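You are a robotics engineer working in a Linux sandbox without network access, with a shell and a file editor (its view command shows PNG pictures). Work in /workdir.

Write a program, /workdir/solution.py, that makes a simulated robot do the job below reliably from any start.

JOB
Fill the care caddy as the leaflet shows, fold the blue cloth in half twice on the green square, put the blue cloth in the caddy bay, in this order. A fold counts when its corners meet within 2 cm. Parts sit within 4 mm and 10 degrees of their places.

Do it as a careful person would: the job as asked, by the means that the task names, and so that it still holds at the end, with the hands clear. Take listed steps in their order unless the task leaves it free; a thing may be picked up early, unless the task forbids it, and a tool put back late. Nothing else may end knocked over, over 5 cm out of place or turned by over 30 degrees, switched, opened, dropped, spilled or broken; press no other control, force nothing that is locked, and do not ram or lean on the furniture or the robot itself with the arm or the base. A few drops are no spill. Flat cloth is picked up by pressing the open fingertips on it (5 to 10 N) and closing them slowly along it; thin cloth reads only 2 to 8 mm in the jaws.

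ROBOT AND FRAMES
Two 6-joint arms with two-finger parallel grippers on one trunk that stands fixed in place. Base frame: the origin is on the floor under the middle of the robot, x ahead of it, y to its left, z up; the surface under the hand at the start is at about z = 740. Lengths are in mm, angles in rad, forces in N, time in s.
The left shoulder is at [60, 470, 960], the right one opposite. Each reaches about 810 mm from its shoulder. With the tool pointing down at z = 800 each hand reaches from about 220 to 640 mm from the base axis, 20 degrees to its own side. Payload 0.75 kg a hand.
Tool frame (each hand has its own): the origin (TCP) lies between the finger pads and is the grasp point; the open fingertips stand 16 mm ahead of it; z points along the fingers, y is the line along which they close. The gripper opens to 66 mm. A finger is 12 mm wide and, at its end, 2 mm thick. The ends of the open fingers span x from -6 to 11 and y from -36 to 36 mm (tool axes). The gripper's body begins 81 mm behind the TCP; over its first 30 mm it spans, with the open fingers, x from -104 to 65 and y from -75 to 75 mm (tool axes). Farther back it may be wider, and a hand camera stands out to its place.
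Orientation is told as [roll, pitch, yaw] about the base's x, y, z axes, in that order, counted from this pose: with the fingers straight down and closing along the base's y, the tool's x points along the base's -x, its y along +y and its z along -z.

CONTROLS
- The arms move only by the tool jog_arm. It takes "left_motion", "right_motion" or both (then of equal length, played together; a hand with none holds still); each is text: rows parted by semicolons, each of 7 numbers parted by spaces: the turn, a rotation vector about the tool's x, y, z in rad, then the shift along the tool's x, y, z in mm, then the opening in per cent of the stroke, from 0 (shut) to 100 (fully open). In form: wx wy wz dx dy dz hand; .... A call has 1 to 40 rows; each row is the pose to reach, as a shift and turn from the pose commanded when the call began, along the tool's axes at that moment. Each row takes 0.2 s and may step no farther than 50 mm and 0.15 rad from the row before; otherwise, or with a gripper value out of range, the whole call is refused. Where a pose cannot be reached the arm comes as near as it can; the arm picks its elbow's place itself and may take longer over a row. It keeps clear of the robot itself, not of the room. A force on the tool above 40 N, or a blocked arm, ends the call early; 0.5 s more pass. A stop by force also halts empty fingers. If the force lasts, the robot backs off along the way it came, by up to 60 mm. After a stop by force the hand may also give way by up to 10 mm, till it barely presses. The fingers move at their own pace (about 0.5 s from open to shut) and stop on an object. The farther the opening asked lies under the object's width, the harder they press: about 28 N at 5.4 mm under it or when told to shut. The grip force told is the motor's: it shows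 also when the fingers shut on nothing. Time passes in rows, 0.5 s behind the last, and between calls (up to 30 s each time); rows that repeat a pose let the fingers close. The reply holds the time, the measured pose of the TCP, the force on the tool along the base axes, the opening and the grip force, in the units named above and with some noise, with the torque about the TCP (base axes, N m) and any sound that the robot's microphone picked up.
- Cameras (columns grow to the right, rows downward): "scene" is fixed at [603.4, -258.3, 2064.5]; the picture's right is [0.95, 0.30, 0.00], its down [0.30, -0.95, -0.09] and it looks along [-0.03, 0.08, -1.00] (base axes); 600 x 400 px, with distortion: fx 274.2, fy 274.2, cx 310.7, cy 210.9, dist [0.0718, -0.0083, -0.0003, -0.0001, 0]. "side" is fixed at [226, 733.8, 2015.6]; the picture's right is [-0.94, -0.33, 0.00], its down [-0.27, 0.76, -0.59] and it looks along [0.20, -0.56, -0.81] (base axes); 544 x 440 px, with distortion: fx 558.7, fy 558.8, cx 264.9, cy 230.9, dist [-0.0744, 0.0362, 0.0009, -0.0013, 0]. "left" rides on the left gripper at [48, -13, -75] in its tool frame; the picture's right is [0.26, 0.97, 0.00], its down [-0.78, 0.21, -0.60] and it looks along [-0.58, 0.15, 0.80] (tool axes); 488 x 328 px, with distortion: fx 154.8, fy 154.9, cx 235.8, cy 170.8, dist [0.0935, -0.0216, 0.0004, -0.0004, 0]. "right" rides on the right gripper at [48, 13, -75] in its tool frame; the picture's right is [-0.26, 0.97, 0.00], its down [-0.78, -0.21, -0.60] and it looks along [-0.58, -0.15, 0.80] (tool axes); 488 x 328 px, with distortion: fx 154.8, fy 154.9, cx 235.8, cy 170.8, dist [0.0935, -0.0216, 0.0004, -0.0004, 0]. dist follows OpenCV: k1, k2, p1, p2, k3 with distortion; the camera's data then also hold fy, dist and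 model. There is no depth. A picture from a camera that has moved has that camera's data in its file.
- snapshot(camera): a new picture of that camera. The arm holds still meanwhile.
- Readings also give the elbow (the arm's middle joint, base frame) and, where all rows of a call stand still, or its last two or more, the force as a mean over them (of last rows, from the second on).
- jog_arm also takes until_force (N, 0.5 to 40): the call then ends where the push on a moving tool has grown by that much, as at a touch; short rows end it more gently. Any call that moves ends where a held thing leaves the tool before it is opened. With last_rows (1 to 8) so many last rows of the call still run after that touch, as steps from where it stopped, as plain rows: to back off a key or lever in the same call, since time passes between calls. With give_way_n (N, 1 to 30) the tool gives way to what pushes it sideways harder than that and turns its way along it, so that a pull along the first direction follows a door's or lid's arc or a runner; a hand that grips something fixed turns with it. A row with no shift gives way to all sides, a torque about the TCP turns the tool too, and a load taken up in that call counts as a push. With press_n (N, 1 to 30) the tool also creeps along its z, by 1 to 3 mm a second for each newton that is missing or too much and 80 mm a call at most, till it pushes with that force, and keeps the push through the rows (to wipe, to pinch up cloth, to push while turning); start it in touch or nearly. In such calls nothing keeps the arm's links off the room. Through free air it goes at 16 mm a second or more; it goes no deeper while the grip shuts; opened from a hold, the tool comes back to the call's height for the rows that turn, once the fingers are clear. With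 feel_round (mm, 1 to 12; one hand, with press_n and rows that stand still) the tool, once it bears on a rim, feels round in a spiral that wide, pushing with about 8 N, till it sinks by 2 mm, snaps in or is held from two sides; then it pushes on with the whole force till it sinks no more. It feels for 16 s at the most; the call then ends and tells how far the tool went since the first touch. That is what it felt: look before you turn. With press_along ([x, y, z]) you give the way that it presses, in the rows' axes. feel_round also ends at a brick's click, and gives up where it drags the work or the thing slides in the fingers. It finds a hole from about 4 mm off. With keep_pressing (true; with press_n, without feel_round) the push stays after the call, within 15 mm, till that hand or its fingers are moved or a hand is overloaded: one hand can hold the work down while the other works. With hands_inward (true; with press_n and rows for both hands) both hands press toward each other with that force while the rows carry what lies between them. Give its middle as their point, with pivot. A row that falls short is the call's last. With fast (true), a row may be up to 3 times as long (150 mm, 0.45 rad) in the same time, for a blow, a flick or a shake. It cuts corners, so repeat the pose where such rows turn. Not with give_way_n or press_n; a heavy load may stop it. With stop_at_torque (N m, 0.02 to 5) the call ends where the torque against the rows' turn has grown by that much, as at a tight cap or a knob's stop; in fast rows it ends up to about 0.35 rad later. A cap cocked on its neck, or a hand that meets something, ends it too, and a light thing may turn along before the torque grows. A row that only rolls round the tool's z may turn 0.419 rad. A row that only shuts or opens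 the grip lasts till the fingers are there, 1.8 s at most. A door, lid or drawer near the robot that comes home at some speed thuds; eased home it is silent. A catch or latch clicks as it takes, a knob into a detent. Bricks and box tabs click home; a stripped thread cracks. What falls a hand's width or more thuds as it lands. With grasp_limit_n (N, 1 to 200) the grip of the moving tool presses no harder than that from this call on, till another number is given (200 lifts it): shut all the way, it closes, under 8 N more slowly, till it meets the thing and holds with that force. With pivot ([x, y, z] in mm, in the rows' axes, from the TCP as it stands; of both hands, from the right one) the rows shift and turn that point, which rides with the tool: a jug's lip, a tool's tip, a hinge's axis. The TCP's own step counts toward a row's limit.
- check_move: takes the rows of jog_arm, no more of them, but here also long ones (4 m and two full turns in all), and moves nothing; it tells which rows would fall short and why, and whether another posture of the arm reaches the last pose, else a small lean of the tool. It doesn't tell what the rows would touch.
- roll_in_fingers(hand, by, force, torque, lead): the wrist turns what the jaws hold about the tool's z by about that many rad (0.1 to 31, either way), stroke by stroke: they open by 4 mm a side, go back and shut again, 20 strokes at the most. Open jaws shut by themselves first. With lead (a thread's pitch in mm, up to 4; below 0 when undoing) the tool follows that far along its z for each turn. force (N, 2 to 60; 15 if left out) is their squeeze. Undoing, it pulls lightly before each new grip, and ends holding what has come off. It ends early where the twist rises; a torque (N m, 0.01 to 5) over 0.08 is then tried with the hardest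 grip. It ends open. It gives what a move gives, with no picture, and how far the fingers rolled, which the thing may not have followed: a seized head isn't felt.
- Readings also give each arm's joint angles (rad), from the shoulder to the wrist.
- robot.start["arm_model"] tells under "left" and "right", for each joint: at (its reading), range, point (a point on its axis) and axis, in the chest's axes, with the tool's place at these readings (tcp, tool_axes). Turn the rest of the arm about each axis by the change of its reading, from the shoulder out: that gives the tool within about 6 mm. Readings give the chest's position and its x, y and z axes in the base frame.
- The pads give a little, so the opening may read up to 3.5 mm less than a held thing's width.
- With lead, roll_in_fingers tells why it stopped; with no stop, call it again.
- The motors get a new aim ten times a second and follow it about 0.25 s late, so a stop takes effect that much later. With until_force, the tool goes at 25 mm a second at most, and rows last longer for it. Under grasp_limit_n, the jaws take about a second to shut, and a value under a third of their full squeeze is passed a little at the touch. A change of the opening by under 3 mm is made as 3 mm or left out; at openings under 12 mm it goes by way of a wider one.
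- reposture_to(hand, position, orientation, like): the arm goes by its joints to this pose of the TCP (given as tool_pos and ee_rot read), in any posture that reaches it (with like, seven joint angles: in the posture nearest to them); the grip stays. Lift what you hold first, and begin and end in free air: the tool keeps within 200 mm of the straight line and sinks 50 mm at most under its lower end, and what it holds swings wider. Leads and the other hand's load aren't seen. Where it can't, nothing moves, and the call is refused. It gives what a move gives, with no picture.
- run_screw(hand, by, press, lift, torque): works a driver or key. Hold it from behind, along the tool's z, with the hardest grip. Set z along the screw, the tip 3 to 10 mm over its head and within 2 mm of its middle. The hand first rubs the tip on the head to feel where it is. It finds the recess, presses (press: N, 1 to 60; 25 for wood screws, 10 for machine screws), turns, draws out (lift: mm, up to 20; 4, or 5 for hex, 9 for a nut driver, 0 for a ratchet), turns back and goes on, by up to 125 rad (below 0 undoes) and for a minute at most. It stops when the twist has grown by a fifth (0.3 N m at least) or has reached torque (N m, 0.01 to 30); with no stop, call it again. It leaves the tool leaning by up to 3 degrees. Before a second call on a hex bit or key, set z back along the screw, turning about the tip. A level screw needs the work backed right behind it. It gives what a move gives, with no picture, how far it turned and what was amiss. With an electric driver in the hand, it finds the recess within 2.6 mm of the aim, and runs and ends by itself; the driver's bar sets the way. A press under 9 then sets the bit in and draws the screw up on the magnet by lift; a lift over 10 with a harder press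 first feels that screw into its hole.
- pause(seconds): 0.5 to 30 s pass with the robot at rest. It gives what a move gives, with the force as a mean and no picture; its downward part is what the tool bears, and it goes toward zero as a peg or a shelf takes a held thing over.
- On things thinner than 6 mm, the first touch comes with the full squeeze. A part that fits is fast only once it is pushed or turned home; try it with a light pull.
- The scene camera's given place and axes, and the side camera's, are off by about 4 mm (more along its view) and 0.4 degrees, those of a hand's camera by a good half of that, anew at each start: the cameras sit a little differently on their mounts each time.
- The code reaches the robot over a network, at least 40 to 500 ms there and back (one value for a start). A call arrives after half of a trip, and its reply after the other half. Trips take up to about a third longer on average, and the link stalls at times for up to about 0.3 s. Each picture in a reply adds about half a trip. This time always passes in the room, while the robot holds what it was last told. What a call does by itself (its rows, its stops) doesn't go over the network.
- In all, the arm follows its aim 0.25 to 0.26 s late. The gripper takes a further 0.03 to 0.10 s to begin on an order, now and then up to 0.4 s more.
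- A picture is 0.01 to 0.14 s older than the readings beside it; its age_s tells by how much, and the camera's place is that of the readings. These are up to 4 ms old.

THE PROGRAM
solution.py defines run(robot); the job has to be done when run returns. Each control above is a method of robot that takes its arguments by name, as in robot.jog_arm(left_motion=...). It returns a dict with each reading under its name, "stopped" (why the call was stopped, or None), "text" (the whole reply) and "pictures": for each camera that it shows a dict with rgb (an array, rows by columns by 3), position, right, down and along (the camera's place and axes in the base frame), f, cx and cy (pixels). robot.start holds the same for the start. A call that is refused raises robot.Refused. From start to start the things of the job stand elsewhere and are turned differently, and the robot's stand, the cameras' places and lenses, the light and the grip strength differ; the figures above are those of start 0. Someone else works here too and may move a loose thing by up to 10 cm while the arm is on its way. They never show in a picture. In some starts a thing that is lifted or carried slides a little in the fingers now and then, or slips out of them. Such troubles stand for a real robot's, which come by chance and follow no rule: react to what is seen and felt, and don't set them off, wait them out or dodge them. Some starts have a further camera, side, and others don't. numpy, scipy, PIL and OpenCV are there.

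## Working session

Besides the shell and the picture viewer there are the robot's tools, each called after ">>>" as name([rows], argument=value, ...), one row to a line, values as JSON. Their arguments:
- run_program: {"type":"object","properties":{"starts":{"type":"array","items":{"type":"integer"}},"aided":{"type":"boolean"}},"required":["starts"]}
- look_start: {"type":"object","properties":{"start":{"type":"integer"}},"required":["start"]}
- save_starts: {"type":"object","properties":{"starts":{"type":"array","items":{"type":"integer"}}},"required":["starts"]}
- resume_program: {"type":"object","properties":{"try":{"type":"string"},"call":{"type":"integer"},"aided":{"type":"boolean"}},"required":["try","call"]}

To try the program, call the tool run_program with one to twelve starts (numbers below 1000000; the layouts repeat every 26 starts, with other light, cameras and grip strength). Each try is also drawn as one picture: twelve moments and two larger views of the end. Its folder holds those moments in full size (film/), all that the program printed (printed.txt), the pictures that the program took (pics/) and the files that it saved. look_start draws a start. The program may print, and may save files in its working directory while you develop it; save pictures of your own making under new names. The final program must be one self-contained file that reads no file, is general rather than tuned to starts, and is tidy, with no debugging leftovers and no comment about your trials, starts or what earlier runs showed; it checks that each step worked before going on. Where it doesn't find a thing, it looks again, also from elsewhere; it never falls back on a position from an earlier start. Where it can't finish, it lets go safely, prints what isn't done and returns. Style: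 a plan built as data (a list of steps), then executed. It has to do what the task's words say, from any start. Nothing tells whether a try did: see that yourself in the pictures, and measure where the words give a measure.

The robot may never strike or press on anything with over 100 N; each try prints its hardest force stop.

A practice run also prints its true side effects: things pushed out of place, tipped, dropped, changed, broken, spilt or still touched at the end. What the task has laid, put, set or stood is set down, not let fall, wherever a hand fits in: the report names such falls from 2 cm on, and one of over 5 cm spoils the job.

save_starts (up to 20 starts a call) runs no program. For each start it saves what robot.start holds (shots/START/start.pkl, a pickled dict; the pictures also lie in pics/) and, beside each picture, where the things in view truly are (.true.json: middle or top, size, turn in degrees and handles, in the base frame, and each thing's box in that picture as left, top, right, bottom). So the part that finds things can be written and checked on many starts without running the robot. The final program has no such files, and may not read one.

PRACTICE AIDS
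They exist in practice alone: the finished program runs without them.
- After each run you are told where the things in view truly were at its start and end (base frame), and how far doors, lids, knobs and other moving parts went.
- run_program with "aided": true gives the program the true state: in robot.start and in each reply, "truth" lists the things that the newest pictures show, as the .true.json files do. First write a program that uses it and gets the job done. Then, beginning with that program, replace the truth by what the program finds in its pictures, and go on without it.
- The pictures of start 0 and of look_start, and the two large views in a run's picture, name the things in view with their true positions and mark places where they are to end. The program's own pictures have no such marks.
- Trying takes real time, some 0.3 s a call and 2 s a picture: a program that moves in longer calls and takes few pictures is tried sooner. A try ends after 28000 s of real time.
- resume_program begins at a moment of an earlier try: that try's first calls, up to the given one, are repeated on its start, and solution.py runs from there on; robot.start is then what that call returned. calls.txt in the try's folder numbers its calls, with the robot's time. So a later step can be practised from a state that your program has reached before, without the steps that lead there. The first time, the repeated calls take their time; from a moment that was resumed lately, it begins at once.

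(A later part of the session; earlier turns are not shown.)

```bash
cd /workdir; cat src/55_bench.py src/65_filling.py dev/view.py dev/wrap.py build.py
```

```text
# ---------------------------------------------------------------- what is known about the bench

SEATS = {"lid": ("tub", 40.0), "cap": ("bottle", 70.0)}      # what they go on, and the height of their foot on it
LEAST_SCORE = {"cap": 0.68, "tub": 0.33, "bottle": 0.36}     # the agreement from which a part counts as found


class Bench:
    """The arms and the things on the table, as last seen."""

    def __init__(self, robot):
        self.robot = robot
        self.left, self.right = self.arms = Arm(robot, "left"), Arm(robot, "right")
        self.parts = make_parts()
        self.caddy = self.square = self.leaflet = self.busy = None

    def calibrate(self):
        calibration = calibrate(self.robot, self.left, self.right)
        self.caddy, self.square = calibration.caddy, calibration.square
        self.leaflet = leaflet_block(self.caddy)

    def use(self, arm):
        """Give the table to this arm."""
        if self.busy not in (None, arm):
            park(self.busy)
        self.busy = arm

    def goal(self, part):
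        """The pose in which the leaflet shows the part."""
        if part.name in SEATS:
            seat, height = SEATS[part.name]
            return pose(apply(self.parts[seat].pose, height * UP))
        return self.caddy @ pose([*HOLES[part.name][:2], FLOOR - DECK])

    def sight_caddy(self, picture):
        """The caddy's pose as this picture shows it; what is in the caddy is kept in step with it."""
        seen, share = fit(caddy_edges, self.caddy, [picture], (3, 3, 2, 0.3, 0.3, 0.7), (5, 3.5, 2.5, 1.5))
        print("   caddy %.2f" % share, (seen - self.caddy)[:3, 3], np.degrees(turn_vector(seen @ inverse(self.caddy))))
        if share < 0.25:
            return self.caddy
        change = flat_pose(*seen[:2, 3], np.radians(bearing(seen[:3, 0])), DECK) @ inverse(self.caddy)
        self.caddy = change @ self.caddy
        for part in self.parts.values():
            part.pose = change @ part.pose if part.home else part.pose
        return seen

    def loose(self):
        return [part for part in self.parts.values() if not part.home]

    def fixtures(self):
        return ROBOT_BLOCKS + [self.leaflet, Block(self.caddy @ pose(-10 * UP), (*CADDY_HALF, 10))]

    def blocks(self, *without):
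        return self.fixtures() + [block for part in self.parts.values()
                                  if part.pose is not None and part not in without for block in part.blocks()]

    def grid(self):
        """Where loose parts are looked for."""
        x, y = self.caddy[:2, 3]
        return table_grid((x - 252, x + 130), (y - 560, y + 190), 3, TABLE)

    def view(self, arm, target, **options):
        """A picture of the target, if this arm can get one."""
        tool = best_view(arm, target, self.fixtures(), **options)
        if tool is None:
            return []
        self.use(arm)
        rise(arm)
        arm.opening = STROKE
        arm.swing(tool)
        return [arm.look()]

    def find(self, part, pictures):
        """The part's pose on the table, if these pictures show it where nothing else is."""
        others = [block for other in self.parts.values() if other is not part and other.home for block in other.blocks()]
        for score, frame in search(part, pictures, self.grid()):
            if score > LEAST_SCORE.get(part.name, 0.5) and clearance(part.middle(frame), self.fixtures() + others) > 0:
                return frame
        return None

    def survey(self, wanted):
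        """Find the loose parts anew; look on from elsewhere while the wanted one does not show."""
        rounds = (((-150, -340), (-150, -220), (-150, -100), (-150, 10), (-150, 110)),
                  ((-60, -430), (-70, -280), (-80, -140), (-190, -40), (-190, 70)))
        pictures = []
        for part in self.loose():
            part.pose = None
        for spots, height, lean in zip(rounds, (TRAVEL + 85, TRAVEL + 20), (0.3, 0.1)):
            for x, y in spots:
                spot = apply(self.caddy, [x, y, TABLE - DECK])
                pictures += self.view(self.right if spot[1] < -30 else self.left, spot,
                                      height=height, sight=(lean, 0, -1), gazes=(8,))
            for part in self.loose():
                part.pose = self.find(part, pictures)
            if wanted.pose is not None:
                break
        for part in self.loose():
            if part.pose is not None and not part.upright:
                self.orient(part, pictures)

    def orient(self, part, pictures):
        """Make sure which end of a lying part is which, from views along its axis if need be."""
        for arm, end in itertools.product(sorted(self.arms, key=lambda arm: arm.sign * part.pose[1, 3]), (-1, 1)):
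            if abs(right_way_round(part, part.pose, pictures)) > 0.6:
                break
            sight = end * part.pose[:3, 2] * (1.1 if part.name == "cap" else 0.3) - UP
            pictures = pictures + self.view(arm, part.middle(), height=TRAVEL - 20, sight=sight, gazes=(5, 20, 35))
            part.pose, _ = fit(part.edges, part.pose, pictures[-1:], resting_spread(part.pose, 3), (4, 2.5, 1.5))
        if right_way_round(part, part.pose, pictures) < 0:
            part.pose = end_for_end(part, part.pose)


# ---------------------------------------------------------------- moving parts

def travel(arm, tool, blocks, load=np.zeros((0, 3)), speed=200):
    """Go to a pose: straight up, across at the least height that is clear of the blocks, and straight down."""
    points, start = np.vstack([hand_points(max(arm.opening, arm.width)), load]), arm.tool
    for height in np.arange(max(start[2, 3], tool[2, 3]), TRAVEL + 160, 12):
        way = arm.arc(at_height(start, height), at_height(tool, height))
        swept = np.array([apply(arm.true_pose(way(s)), points) for s in np.linspace(0, 1, 25)])
        if swept[..., 2].min() > TABLE + 25 and clearance(swept, blocks) > 14:
            break
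    else:
        height = max(start[2, 3], tool[2, 3], TRAVEL + 40)
    arrived = height < start[2, 3] + 2 or arm.lift(height, 0.6 * speed)
    arrived = arrived and arm.swing(at_height(tool, height), speed)
    if not (arrived and (height < tool[2, 3] + 2 or arm.lift(tool[2, 3], 0.6 * speed))):
        raise Trouble(f"the {arm.name} arm was stopped: {arm.reply['stopped'] or 'out of reach'}")


def refit(part, frame, picture, spread, axes=np.eye(3)):
    """The part's pose near this one in a close picture, and how well the picture agrees with it."""
    frame, _ = fit(part.edges, frame, [picture], spread, (8, 5, 3, 2, 1.5), axes)
    score = agreement(part, frame, [picture])
    print("   refit %s %.2f" % (part.name, score))
    return frame, score


def pick(bench, move):
    """Take the part as planned, after a look from above and one between the fingers; returns its pose in the tool."""
    arm, part, tool = move.arm, move.part, move.pick
    bench.use(arm)
    top = TABLE + (part.height if part.upright else 2 * part.radius)
    rise_by = max(top + 30 - apply(tool, FINGERTIP * UP)[2], 60)
    eye = (apply(tool, arm.mount[:3, 3]) - part.middle()) * [1, 1, 0]
    back = unit(eye) * max(-0.5 * rise_by * unit(eye) @ tool[:3, 2], 55 - norm(eye), 0) * (top > TABLE + 60)
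    arm.opening = move.opening
    travel(arm, shifted(tool, rise_by * UP + back), bench.blocks())
    for spread in (7.0, 2.5):
        picture = arm.look()
        seen, score = refit(part, part.pose, picture, resting_spread(part.pose, spread))
        if score < 0.4 or norm(part.middle(seen) - part.middle()) > 2 * spread:
            raise Trouble(f"the {part.name} is not where it was")
        if not part.upright and right_way_round(part, seen, [picture]) < -0.4:
            raise Trouble(f"the {part.name} lies the other way round")
        tool, part.pose = carried(tool, part.pose, seen, part.grip * UP), seen
        if spread > 5:
            if norm(back) > 8:
                arm.swing(shifted(tool, rise_by * UP), 100)
            arm.line(shifted(tool, 10 * UP), 80)
    arm.settle(tool, FINGERTIP * UP, (2.0, 2.0), tries=3)
    arm.lower(shifted(tool, UP), FINGERTIP * UP, (1.0, 2.0), step=5)
    held = inverse(arm.tool) @ part.pose
    print("   before closing", (arm.tool - tool)[:3, 3])
    arm.set_opening(0)
    print("   width", arm.width)
    if not holding(arm, part):
        arm.set_opening(move.opening)
        raise Trouble(f"the fingers did not close on the {part.name}")
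    axis = held[:3, 2] * [1, 0, 1]
    return carried(held, held, pose(part.middle(held) * [1, 0, 1] - part.grip * unit(axis),
                                    np.c_[np.zeros((3, 2)), unit(axis)]))


def holding(arm, part):
    return arm.opening == 0 and 2 * part.radius - 6 < arm.width < 2 * part.radius + 3


def in_hand(part, held, picture):
    """The held part's pose in the tool as the picture shows it, even if it has slid or turned between the fingers."""
    axes, expected = picture.tool[:3, :3], picture.tool @ held
    seen, score = refit(part, expected, picture, (1.5, 0.3, 0.7, 0.5, 3, 0.5), axes)
    for slide in (0, 5, 10) if score < 0.55 else ():
        other, better = refit(part, shifted(expected, -slide * UP), picture, (4, 0.3, 5, 0.5, 12, 0.5), axes)
        if better > score + 0.12:
            seen, score = other, better - 0.11
    print("   in hand", (inverse(picture.tool) @ seen - held)[:3, 3], np.degrees(turn_vector(inverse(picture.tool) @ seen @ inverse(held))))
    return inverse(picture.tool) @ seen if score > 0.3 else held


def carry(bench, arm, part, held, tool):
    """Take the held part through the air to this pose of the tool."""
    load = apply(held, np.vstack([part.radius * circle(8) + height * UP for height in np.linspace(0, part.height, 5)]))
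    travel(arm, tool, bench.blocks(part), load, 160)
    arm.settle(tool, held[:3, 3], (2.5, 2.0), tries=2)
    if not holding(arm, part):
        raise Trouble(f"the {part.name} slipped out of the fingers")


def let_go(arm, part):
    arm.snapped = False
    arm.line(arm.tool, 50)
    arm.set_opening(2 * (part.radius + RELEASE_GAP), 2)
    arm.lift(arm.tool[2, 3] + 35, 70)


def set_down(bench, arm, part, held, tool, goal):
    """Set the held part down on the table, holding it much as at that pose of the tool."""
    carry(bench, arm, part, held, shifted(carried(tool, tool @ held, goal), 16 * UP))
    held = in_hand(part, held, arm.look())
    arm.lower(shifted(carried(tool, tool @ held, goal), -12 * UP), held[:3, 3], (3.0, 2.0))
    let_go(arm, part)
    part.pose, score = refit(part, goal, arm.look(), resting_spread(goal, 5))
    DEBUG(bench, arm, part, None, goal)
    if score < 0.4:
        raise Trouble(f"the {part.name} is not where it was set down")


def insert(bench, move, held):
    """Lower the held part into its pocket, or press it on until it snaps; try anew where it meets the rim."""
    arm, part, pushed = move.arm, move.part, move.part.name in SEATS
    depth = bench.parts[SEATS[part.name][0]].height - SEATS[part.name][1] if pushed else DECK - FLOOR
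    carry(bench, arm, part, held, shifted(carried(move.place, move.place @ held, move.goal), (depth + 14) * UP))
    for attempt in range(7):
        picture = arm.look()
        held = in_hand(part, held, picture)
        goal = bench.sight_caddy(picture) @ inverse(bench.caddy) @ bench.goal(part)
        tool, foot, allowed = carried(move.place, move.place @ held, goal), held[:3, 3], (0.6, 2.0)

        def short():
            return (arm.tool @ held - goal)[2, 3]

        arm.lower(shifted(tool, (depth + 5) * UP), foot, allowed)
        print("   settled", arm.settle(tool, foot, allowed, tries=4), (arm.tool @ held - goal)[:3, 3])
        arm.lower(shifted(tool, -12 * UP), foot, allowed)
        print("   lowered", (arm.tool @ held - goal)[:3, 3], arm.force)
        if attempt >= 4 and short() > 0.65 * depth:
            arm.set_opening(0, 2, press_n=5, feel_round=4, press_along=list(-arm.tool[2, :3].round(4)))
            print("FELT", (arm.tool @ held - goal)[:3, 3], arm.force)
        if pushed and (short() < 0.65 * depth or attempt >= 2):
            arm.lower(shifted(tool, -12 * UP), foot, allowed, push=17 + 2 * attempt)
            print("   pushed", (arm.tool @ held - goal)[:3, 3], arm.force)
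        if not holding(arm, part):
            raise Trouble(f"the {part.name} slipped out of the fingers")
        if arm.snapped or (short() < depth / 2 and (not pushed or attempt >= 3)):
            break
        print("RETRY", part.name, (arm.tool @ held - goal)[:3, 3])
        DEBUG(bench, arm, part, held, goal)
        arm.lift(tool[2, 3] + depth + 16, 60)
    else:
        raise Trouble(f"the {part.name} does not go into its place")
    let_go(arm, part)
    part.pose, part.home = bench.goal(part), True
    seen, score = refit(part, part.pose, arm.look(), (2, 2, 2, 2, 2, 0))
    print("   seen", (seen - goal)[:3, 3], np.degrees(np.arccos(min(seen[2, 2], 1))))
    DEBUG(bench, arm, part, None, goal)


def make_move(bench, move):
    """Carry out a move; if it fails with the part still in hand, put that back where it was."""
    arm, part = move.arm, move.part
    held = pick(bench, move)
    origin, tool = part.pose, arm.tool
    try:
        if norm(move.goal - bench.goal(part)) < 1:
            insert(bench, move, held)
        else:
            set_down(bench, arm, part, held, move.place, move.goal)
    except Trouble:
        if holding(arm, part):
            set_down(bench, arm, part, held, tool, origin)
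        raise


def fill(bench, name):
    """Bring one part to its place in the caddy."""
    part = bench.parts[name]
    for _ in range(9):
        try:
            if part.pose is None:
                bench.survey(part)
                REPORT(bench)
            if part.pose is None:
                raise Trouble(f"the {name} is not to be seen")
            move = next_move(bench, part)
            print("  move", move.part.name, move.arm.name, "cost %.0f" % move.cost, move.goal[:3, 3], "tilt %.0f" % np.degrees(np.arccos(min(1, -move.place[2, 2]))))
            make_move(bench, move)
            if part.home:
                return
        except Trouble as trouble:
            print(f"looking again, since {trouble}")
            part.pose = None
    raise Trouble(f"the {name} could not be brought to its place")


def DEBUG(*args):
    pass


def REPORT(*args):
    pass


from lib import *
def bgr(p,gain=200,gam=.8): return (p.rgb[...,::-1].clip(0,9)**gam*gain).clip(0,255).astype(np.uint8).copy()
def grid(ims,cols,out='/workdir/v/a.png',sc=1):
    ims=[cv2.resize(i,None,fx=sc,fy=sc,interpolation=cv2.INTER_AREA if sc<1 else cv2.INTER_CUBIC) for i in ims]
    H=max(i.shape[0] for i in ims);W=max(i.shape[1] for i in ims)
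    ims=[cv2.copyMakeBorder(i,0,H-i.shape[0]+2,0,W-i.shape[1]+2,0) for i in ims]
    while len(ims)%cols: ims.append(ims[0]*0)
    cv2.imwrite(out,np.vstack([np.hstack(ims[i:i+cols]) for i in range(0,len(ims),cols)]))
def label(im,t,at=(3,12)): cv2.putText(im,str(t),at,0,.42,(0,0,0),3); cv2.putText(im,str(t),at,0,.42,(0,255,255),1); return im
def top(p,xr,yr,res=1.5,z=TABLE,gain=200):
    """view from above: x up, y to the left"""
    x,y=np.meshgrid(np.arange(xr[1],xr[0],-res),np.arange(yr[1],yr[0],-res),indexing='ij')
    uv=p.pixels(np.stack([x,y,x*0+z],-1)); im=p.sample(p.rgb,uv)*(0.3+0.7*p.shows(uv))[...,None]
    return (im[...,::-1].clip(0,9)**.8*gain).clip(0,255).astype(np.uint8).copy()
def top_px(P,xr,yr,res=1.5): return (int(round((yr[1]-P[1])/res)),int(round((xr[1]-P[0])/res)))
def overlay(p,part,F,half=40,sc=3,edges=True):
    u,v=p.pixels(apply(F,UP*min(part.height,60)/2)).round(); im=cv2.resize(cv2.getRectSubPix(bgr(p),(2*half+1,2*half+1),(float(u),float(v))),None,fx=sc,fy=sc,interpolation=cv2.INTER_CUBIC)
    if edges:
        e=part.edges(apply(inverse(F),p.eye)).moved(F); h=p.find_edges(e,1.5); at=p.pixels(e.points); ok=h.found&(abs(np.sum((at-h.pixels)*h.across,1))<1)
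        for q,o in zip((at-[u,v]+half+.5)*sc-.5,ok): cv2.circle(im,tuple(q.round().astype(int).tolist()),1,(255,0,0) if o else (0,0,255),-1)
    return im
def from_truth(cal,truth,p): return apply(cal.caddy@inverse(flat_pose(*truth['care caddy']['centre'][:2],0,DECK)),p)
import pickle, time, sys, traceback, glob, os
import numpy as np
np.set_printoptions(linewidth=200,suppress=True,precision=1)
class Rec:
    def __init__(s,robot): s._r=robot; s.start=robot.start; s.Refused=robot.Refused; s.log=[]; s.base=0; s.truth={t['name']:t for t in robot.start.get('truth',[])}
    def __reduce__(s): return (dict,())
    def __getattr__(s,n):
        if n.startswith('_'): raise AttributeError(n)
        def call(**kw):
            r=getattr(s._r,n)(**kw); s.log.append((n,kw,r))
            for t in r.get('truth',[]) or []: s.truth[t['name']]=t
            extra=[l for l in r['text'].split('\n') if not l.startswith(('left_','right_','chest','clock','left joints','right joints','taken','stops so far'))]
            if extra or r['stopped']: print('   [%d]'%(s.base+len(s.log)),r['stopped'],extra)
            return r
        return call
    def checkpoint(s,state,name=''):
        import lib
        n=s.base+len(s.log); print(f'== checkpoint {n} {name}')
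        pickle.dump((n,state,s.truth,s.log[-1][2].get('clock')),open(f'ck_{n:04d}.pkl','wb'))
    def restore(s,path):
        s.base,state,s.truth,_=pickle.load(open(path,'rb')); return state
class Tee:
    """Everything goes to full.txt; only lines that are not indented (or all, with VERBOSE) go to the console."""
    def __init__(s,out): s.out=out; s.f=open('full.txt','w'); s.buf=''
    def write(s,t):
        s.f.write(t); s.f.flush(); s.buf+=t
        while '\n' in s.buf:
            l,s.buf=s.buf.split('\n',1)
            if VERBOSE[0] or not l.startswith((' ','==')) or l.startswith('  File'): s.out.write(l+'\n')
    def flush(s): s.out.flush()
VERBOSE=[False]
def recorded(f):
    def g(robot):
        r=Rec(robot); t=time.time(); out=sys.stdout; sys.stdout=Tee(out)
        try: f(r)
        except Exception: traceback.print_exc(file=sys.stdout)
        finally: pickle.dump((r.start,r.log),open('log.pkl','wb')); print('calls %d wall %.0f cpu %.0f'%(len(r.log),time.time()-t,time.process_time())); sys.stdout=out
    return g
"""build.py [exp.py]: write lib.py (all of src); solution.py is the clean program, or a dev runner if an experiment is given."""
import sys,glob
src=''.join(open(f).read() for f in sorted(glob.glob('/workdir/src/*.py'))).rstrip()+'\n'
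open('/workdir/lib.py','w').write(src)
if len(sys.argv)>1:
    src="import sys\nsys.path.insert(0,'/workdir')\nfrom lib import *\nfrom dev.wrap import *\n"+open(sys.argv[1]).read()+'\n\nrun=recorded(run)\n'
open('/workdir/solution.py','w').write(src)
```

View /workdir/start0/pics/000_scene.png

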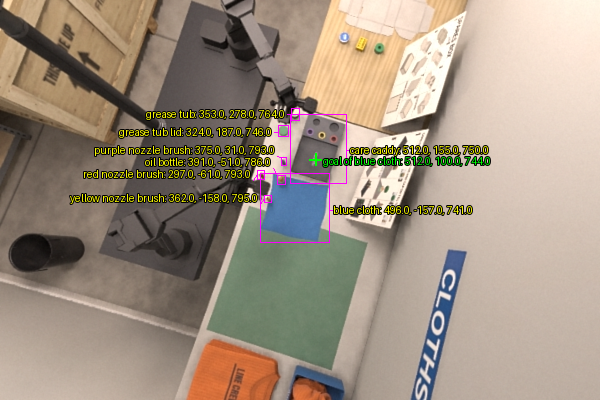

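```bash
cd /workdir; for i in 3 4 5 6 7 8 9 10 11 12 13 14 15 16 17; do echo "## cloth$i: $(grep -v '^from\|^import' exp/cloth$i.py | head -n 14 | cut -c1-190)"; done | head -c 14000; grep -n '^def \|^class ' dev/clothlib.py | cut -c1-160
```

```text
## cloth3: def main(s):
    R=s.R; s.cols=6
    c=s.corners('begin',False)
    for op,f,rows,roll,inset in[(66,7,10,0,45),(40,7,10,0,30),(40,10,10,0,30),(40,5,10,0,30),(26,7,10,0,25),(40,7,10,2,30),(40,7,10,-2,30),(40,7,3,0,30),(40,7,25,0,30),(40,14,10,0,30),(40,7,
        order=np.argsort(c[:,0]); far=c[order[2:]].mean(0); d=unit((c[order[:2]].mean(0)-far)*[1,1,0]); p=far+inset*d
        T=s.best([p[0],p[1],TABLE+FINGERTIP+9],bearing(d)); T=T@pose((0,0,0),turn([np.radians(roll),0,0]))
        R.opening=op; R.swing(shifted(T,[0,0,30])); R.line(T,80); R.settle(T[:3,3],tolerance=1.5,tries=2)
        z0=R.tool[2,3]; R.set_opening(op,12,press_n=f); z1=R.tool[2,3]; F=R.force; tq=R.reply['right_torque']; tilt=np.degrees(R.tool[2,1])
        R.set_opening(0,rows,press_n=f); w=R.width; s.snap(f'{op} {f} {rows} {roll} {inset} w{w}')
        c2=s.shots[-1][3]
        print(f'op {op} f {f} rows {rows} roll {roll} inset {inset}: z {z0:.1f} {z1:.1f} {R.tool[2,3]:.1f} tilt {tilt:.1f} {np.degrees(R.tool[2,1]):.1f} F',F,tq,'w',w,'dx',(c2-c)[order,0])
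        R.set_opening(op,8,press_n=f); R.lift(790,80); s.robot.snapshot(camera='right'); c2=np.array(s.robot.truth['blue cloth']['own_corners'])+s.off; print('     after',(c2-c)[order,0],s.r
run=run_lab(main,'/workdir/runs/008_start24/ck_0047.pkl')
## cloth4: def main(s):
    R=s.R; s.cols=6; V=variant(10)
    along,op,inset,h=[(0,40,28,110),(0,40,28,55),(90,40,12,120)][V]
    for t in range(4):
        c=s.now(); order=np.argsort(c[:,0]); far=c[order[2:]].mean(0); near=c[order[:2]].mean(0); d=unit((near-far)*[1,1,0])
        s.pinch(far+inset*d,bearing(d)+along,op)
        if R.width>.8: break
        s.release(op)
    s.snap('pinched'); c=s.shots[-1][3]; print(s.show(c)); near=c[order[:2]].mean(0)
    s.carry_steps(near-(inset if along else 18)*d,h,end=14)
    s.release(); s.corners('end')
run=run_lab(main,'/workdir/runs/008_start24/ck_0047.pkl')
## cloth5: def main(s):
    R=s.R; s.cols=7; V=variant(13)
    mode,h=[('across',125),('across',70),('edge',125)][V]
    c=s.now()
    for k,(a,b,o) in enumerate([(2,1,3),(3,0,2)]):
        for t in range(3):
            if k==0: diag=unit((c.mean(0)-c[a])*[1,1,0])
            else: diag=s.inward(s.shots[-1][1],c[a])
            if mode=='across' or k: s.pinch(c[a]+32*diag,bearing(diag)+90,40)
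            else: e=unit(c[o]-c[a]); s.pinch(c[a]+27*e+12*unit(c[b]-c[a]),bearing(e),40)
            if R.width>.8: break
            s.release(40); c=s.corners('failed')
        c=s.now()
        s.carry_steps(c[b]+20*unit(c[1-b]-c[b])+[15,0,0],h if k==0 else 70,end=12,n=2 if k else 3)
## cloth6: def main(s):
    R=s.R; s.cols=7; V=variant(16); a0,a1=[(25,50),(0,0)][V]
    for t in range(3):
        c=s.now(); A,B,D=c[3],c[2],c[0]
        A,B,D,C=c[3],c[0],c[2],c[1]      # far-left corner A, moving edge A-B, fold towards -y
        e=unit((B-A)*[1,1,0]); d=unit((D-A)*[1,1,0])
        if s.pinch2(A+23*e+8*d,bearing(d),a0,34): break
        s.release(34)
    flip=int(R.tool[:3,0]@d>0); s.snap('pinched'); c=s.shots[-1][3]; print(s.show(c))
    M=(c[3]+c[2])/2; m=c.mean(0); q=m+45*d-15*e; q[2]=TABLE+10
    G=s.tip_pose(q,bearing(d)-50,-a1,flip); print('slack',R.slack(G))
    s.sweep([(s.tip()+q)/2+UP*90,q],G); s.snap('carried'); print((s.tip()-s.centre),s.show(s.shots[-1][3]))
    s.release(); c=s.corners('dog ear'); s.ck('dog ear')
    for f in(2,5) if V==0 else ():
## cloth7: def main(s):
    R=s.R; s.cols=5
    for t in range(3):
        c=s.now()
        A,B,D,C=c[3],c[0],c[2],c[1]      # far-left corner A, moving edge A-B, fold towards -y
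        e=unit((B-A)*[1,1,0]); d=unit((D-A)*[1,1,0])
        if s.pinch2(A+28*e+12*d,bearing(d),0,42): break
        s.release(42)
    flip=int(R.tool[:3,0]@d>0); s.snap('pinched'); c=s.shots[-1][3]; print(s.show(c))
    m=c.mean(0); q=m+60*d+20*e; q[2]=TABLE+10
    G=s.tip_pose(q,bearing(d)-40,-30,flip); print('slack',R.slack(G))
    s.sweep([(s.tip()+q)/2+UP*100,q],G); s.snap('carried'); print((s.tip()-s.centre),s.show(s.shots[-1][3]))
    s.release(); c=s.corners('dog ear'); s.ck('dog ear')
    print(s.robot.truth['blue cloth'])
## cloth8: def main(s):
    R=s.R; s.cols=4; V=variant(19); W=46
    for t in range(3):
        c=s.now(); A,B,D,C=c[3],c[0],c[2],c[1]
        e=flat(B-A); d=flat(D-A)
        if V==0: ok=flip_over(s,A+14*e+29*d,d,D+14*e-29*d,d,W,tag='A')
        else: ok=flip_over(s,A+35*flat(e+d),flat(e+d),D+35*flat(e-d),flat(d-e),W,tag='A')
        if ok: break
    c=s.corners('A done'); s.ck('A done')
    for t in range(3):
        i=s.inward(s.shots[-1][1],c[0]); A,B,D,C=c[3],c[0],c[2],c[1]; e=flat(C-D); d=np.cross(e,UP); d*=-np.sign(d[1])
        print('inward',bearing(i))
        via=(B+C)/2
        if V==0:
## cloth9: def over(s,p,closing,q,turn_by,W,height,end,lean,d,tag,via=None):
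    R=s.R
    f=min((0,1),key=lambda f:max(abs(R.joints_for(s.tip_pose(p,closing+90,0,f))[5]),abs(R.joints_for(s.tip_pose(q,closing+turn_by+90,0,f))[5])))
    if not s.pinch2(p,closing+90,0,W,flip=f): s.release(W); return False
    G=s.tip_pose(np.zeros(3),closing+turn_by+90,0,f); G=pose(axes=turn(np.cross(UP,d)*np.radians(lean)))@G
    e=np.r_[q[:2],TABLE+end]; G=shifted(G,e); print('  slack',R.slack(G)); a=s.tip(); S=R.tool
    m=np.r_[((a+e)/2 if via is None else via)[:2],TABLE+height]
    s.sweep([np.r_[(a*.6+m*.4)[:2],TABLE+height*.8],m],blend(S,G,.5)); watch(s,tag+' half')
    s.sweep([e],G); watch(s,tag+' end'); R.set_opening(40,1); R.lift(830,80); watch(s,tag+' free'); return True
def main(s):
    R=s.R; s.cols=4; V=variant(21); W=46; observer(s)
    for t in range(3):
        c=s.now(); A,B,D,C=c[3],c[0],c[2],c[1]
        e=flat(B-A); d=flat(D-A)
## cloth10: def main(s):
    R=s.R; s.cols=5; V=variant(23)
    midfold(s,apex=105); c=s.corners('envelope'); s.ck('envelope')
    for h in(9,6):
        for top,bot in((3,2),(0,1)):
            for k in range(2):
                d=flat(c[bot]-c[top]); c=stroke(s,c[top]+d*15,c[bot]+d*15,h)
            c=s.corners(f'{h} {top}')
run=run_lab(main,'/workdir/runs/008_start24/ck_0047.pkl')
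## cloth11: # across, W, inset, lean0, lean1, end height
SETS=[[(0,46,35,0,0,12),(0,46,35,0,40,15),(0,56,22,0,0,12),(0,56,22,0,40,15)],
      [(1,40,32,0,40,15),(1,40,32,-30,45,15),(0,46,35,0,0,35),(0,46,14,0,30,15)]]
def main(s):
    R=s.R; s.cols=4; V=variant(24); ims=[]
    for k,(across,W,inset,l0,l1,h) in zip((3,2,1,0),SETS[V]):
        c=s.now(); d=s.inward(s.R.look(),c[k]) if 0 else flat(base.mean(0)-base[k]) if k!=3 else flat(c.mean(0)-c[k])
        if k==3: base=c
        cl=bearing(d)+90*across; p=np.r_[(c[k]+inset*d)[:2],TABLE+9+.1*abs(l0)]
        f=min((0,1),key=lambda f:abs(R.joints_for(leaned(s,p,cl,d,0,f))[5]))
        ok=pinch3(s,leaned(s,p,cl,d,l0,f),W); print(k,SETS[V][3-k],s.info)
        if not ok: s.release(W); continue
        a=s.tip(); e=np.r_[(a+d*95)[:2],TABLE+h]; G=leaned(s,e,cl,d,l1,f)
        s.sweep([np.r_[((a+e)/2)[:2],TABLE+55],e],G); s.snap(f'{k} held'); t=s.tip(); rel=lambda q:np.round([(q-t)@d,(q-t)@np.cross(UP,d),q[2]-TABLE])
## cloth12: SETS=[dict(first=3,k1=dict(),k2=dict(apex=90)),dict(first=2,k1=dict(apex=130,lean=0),k2=dict(apex=110,lean=0))]
def main(s):
    s.cols=4; P=SETS[variant(32)]; A=P['first']; B=5-A; D=3-A; C=3-B
    c=s.now(); O=c.mean(0); outD,outC=flat(c[D]-O),flat(c[C]-O); inw=flat(O-c[A])
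    corner_over(s,c[A],inw,c[D]-5*inw,outD,tag='A',**P['k1']); c=s.corners('one'); s.ck(); print(gaps(c))
    inw=s.inward(s.shots[-1][1],c[B],35); print('inward',bearing(inw),bearing(outC))
    corner_over(s,c[B],inw,c[C],outC,tag='B',**P['k2']); c=s.corners('two'); print(gaps(c))
run=run_lab(main,'/workdir/runs/008_start24/ck_0047.pkl')
## cloth13: def main(s):
    R=s.R; s.cols=8
    combos=[(i,sh) for i in(22,29,36) for sh in(0,1)]
    c=s.now()
    for n in range(24):
        k=(0,2,1,3)[n%4]; inner,sh=combos[(n//4+n%4//2*3)%6]; force=7; o=-10; W=inner-o
        O=c.mean(0); inw=flat(O-c[k]); p=np.r_[(c[k]+(o+W/2)*inw)[:2],TABLE+9]
        f=min((0,1),key=lambda f:abs(R.joints_for(tipped(s,p,inw,0,f))[5])); T=tipped(s,p,inw,0,f)
        R.opening=W; R.swing(shifted(T,[0,0,35])); R.line(T,90); R.settle(T,3,.4,s.TIP,tries=2); s.press(W,8,force); a=s.tip(); S=R.command; t=np.arange(1,11)/10
        R.jog([R.backward(shifted(S,inw*sh*W/2*min(1,u+.1)*1.15)) for u in t],W*(1-t),press_n=force,press_along=[0,0,1]); w=R.width; moved=(s.tip()-a)@inw
        R.line(shifted(R.tool,UP*32+inw*10),80); c1=s.now(); t=s.tip(); w1=R.width
        rel=lambda q,t:np.round([(q-t)@inw,(q-t)@np.cross(UP,inw),q[2]-t[2]]).astype(int).tolist()
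        print(f'{n} c{k} in{inner} ({(a-c[k])@inw+W/2:.0f}) moved {moved:.0f} w {w:.1f} {w1:.1f} corner',rel(c1[k],t),'opp',rel(c1[(k+2)%4],c[(k+2)%4])[0])
        R.line(shifted(R.tool,-UP*16-inw*(10+(15 if w1>.8 else 0))),80); R.set_opening(W,2); R.lift(800,100); c=s.now()
## cloth14: def closeup(s,q,out,tag,dist=130,elev=40):
    """camera looks at q from the side 'out'"""
    R=s.R; best=None
    for tilt in range(-20,41,10):
        for head in range(0,360,15):
          for spin in(0,180):
            T=tool_pose((0,0,0),head,tilt,spin); eye=q+dist*(np.cos(np.radians(elev))*out+np.sin(np.radians(elev))*UP); T=shifted(T,eye-apply(T,R.mount[:3,3]))
            loc=apply(inverse(T@R.mount),q); uv=loc[:2]/loc[2]*155+[236,170]
            if loc[2]>0 and apply(T,np.vstack([HAND_POINTS,finger_points(66)]))[:,2].min()>775 and R.slack(T)>5:
                cost=norm(uv-[236,70])+20*abs(R.joints_for(T)[3])
                if best is None or cost<best[0]: best=cost,T
    if best is None: print('no view',tag); return
    rise(R,830); R.opening=66; R.swing(best[1]); p=R.look(); c=np.array(s.robot.truth['blue cloth']['own_corners'])+s.off
    xr,yr=(q[0]-70,q[0]+70),(q[1]-70,q[1]+70); s.shots.append((tag,p,top(p,xr,yr,.48,TABLE+3),c))
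## cloth15: W=[[140,5,87,205,0],[60,-22,101,205,-22],[13,28,86,151,-18],[24,116,18,110,28]]
def main(s):
    s.cols=5; V=variant(35)
    c=fold_one(s,*[(3,0,1),(2,1,0)][V],W,steps=True); print(gaps(c)); s.ck()
run=run_lab(main,'/workdir/runs/008_start24/ck_0047.pkl')
## cloth16: W1=[[140,5,87,205,0],[56,-22,101,205,-22],[6,30,86,151,-18],[18,128,16,115,25]]
W2=[[175,90,90,148,-8],[105,100,70,172,-12],[46,75,52,212,-8],[22,24,19,220,15]]
def main(s):
    s.cols=2; s.onto_square(); s.ck('flat')
    first_fold(s,W1); s.ck('one'); second_fold(s,W2); s.ck('two')
run=run_lab(main)
## cloth17: TESTS=[(37,-14,4,1,7),(37,-14,4,0,7),(37,-14,1.5,1,7),(37,-14,7,1,7),(50,-12,3,1,7),(50,-12,3,0,7),(44,-12,3,1,13),(58,6,0,1,7),(58,6,0,0,7),(70,10,0,1,7),(70,10,0,0,12),(50,8,0,1,10),(50,8,
def main(s):
    R=s.R; s.cols=7; c=name_corners(s); A,D,B,C=3,0,2,1
    for n,(inner,outer,tilt,sh,force) in enumerate(TESTS):
        u=flat(c[D]-c[C]); inw=unit(np.cross(u,UP)-u); m=(c[A]+c[D])/2; W=inner-outer
        f=min((0,1),key=lambda f:abs(R.joints_for(tipped(s,m,inw,0,f))[5]))
        rel=lambda q,t:np.round([(q-t)@inw,(q-t)@np.cross(UP,inw),q[2]-t[2]]).astype(int).tolist()
        take_corner(s,m,inw,f,inner,outer,sh,force,9+tilt,tilt); w=R.width; z=s.tip()[2]-TABLE; t1=np.degrees(R.tool[:3,1]@inw*R.tool[2,1])
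        R.line(shifted(R.tool,UP*34+inw*10),80); s.snap(f'{n}'); c1=s.shots[-1][3]; t=s.tip(); w1=R.width
        p_=s.shots[-1][1]; uu,v=p_.pixels(t); s.shots[-1]=(s.shots[-1][0],p_,cv2.resize(cv2.getRectSubPix(bgr(p_),(110,90),(float(uu),float(v-15))),None,fx=1.5,fy=1.5,interpolation=cv2.INTER
        print(n,TESTS[n],'A-D',rel(c[A],c[D])[:2],f'z {z:.1f} tilt {t1:.1f} w {w:.1f} {w1:.1f} A',rel(c1[A],t),'D',rel(c1[D],t))
        R.line(shifted(R.tool,-UP*20-inw*(10+(10 if w1>.8 else 0))),80); R.set_opening(W,2); R.lift(800,100); c=s.now()
        if norm(c[A]-c[D])>30: print('apart',s.show(c)); break
run=run_lab(main,'/workdir/runs/037_start1/ck_0065.pkl')
3:class Lab:
93:def variant(first):
96:def run_lab(f,ck=None):
102:def enh(im):
107:def _save(s): grid([label(enh(im),t) for t,p,im,c in s.shots],getattr(s,'cols',5),'shots.png'); pickle.dump(s.shots,open('shots.pkl','wb'))
109:def flat(v): return unit(np.asarray(v,float)*[1,1,0])
110:def flip_over(s,p,in0,q,out1,W=46,height=110,low=8,sweep=60,tag='',via=None,lean=0,look=False):
124:def observer(s):
131:def watch(s,tag):
135:def stroke(s,a,b,h,opening=0,across=False,speed=70,first=None):
139:def midfold(s,W=42,inset=24,apex=120,end=12,lean=40):
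149:def leaned(s,p,closing,d,lean,f):
151:def pinch3(s,T,W,force=7,rows=10):
154:def tipped(s,p,d,lean,f):
157:def pinch4(s,T,W,inward,shift,force=7,rows=10):
163:def corner_over(s,c,inw,goal,out,W=46,inset=35,shift=23,apex=110,lean=40,short=48,h=17,via=(0,0,0),tag='',snap=True,speed=80,opening=40,sharp=.0):
174:def gaps(c,pairs=((3,0),(2,1))): return 'GAPS '+' '.join(str((c[a]-c[b]).round()) for a,b in pairs)
175:def corner_over(s,c,inw,goal,out,inner=34,outer=-10,sh=1,apex=110,lean=20,short=28,h=14,via=(0,0,0),tag='',snap=True,speed=80,opening=30,sharp=.0,force=7,wa
200:def near(a,b): return b+(a-b+180)%360-180
201:def frame_of(C,D):
204:def world(o,x,y,w,ref):
206:def polyline(s,ws,f):
211:def choose_flip(s,ws):
217:def take_corner(s,c,inw,f,inner=34,outer=-10,sh=1,force=7,z=9,tilt=2):
221:def let_go(s,opening=30): R=s.R; R.set_opening(opening,1); R.line(shifted(R.tool,-60*R.tool[:3,2]),80)
222:def fold_one(s,A,D,C,W,speed=85,tag='',steps=False,inner=34):
235:def carry(s,c0,inw,frame,W,tag,speed=85,inner=34,tilt=2,outer=-10,track=None,snap=False):
247:def name_corners(s):
249:def first_fold(s,W,**kw):
255:def second_fold(s,W,**kw):
```

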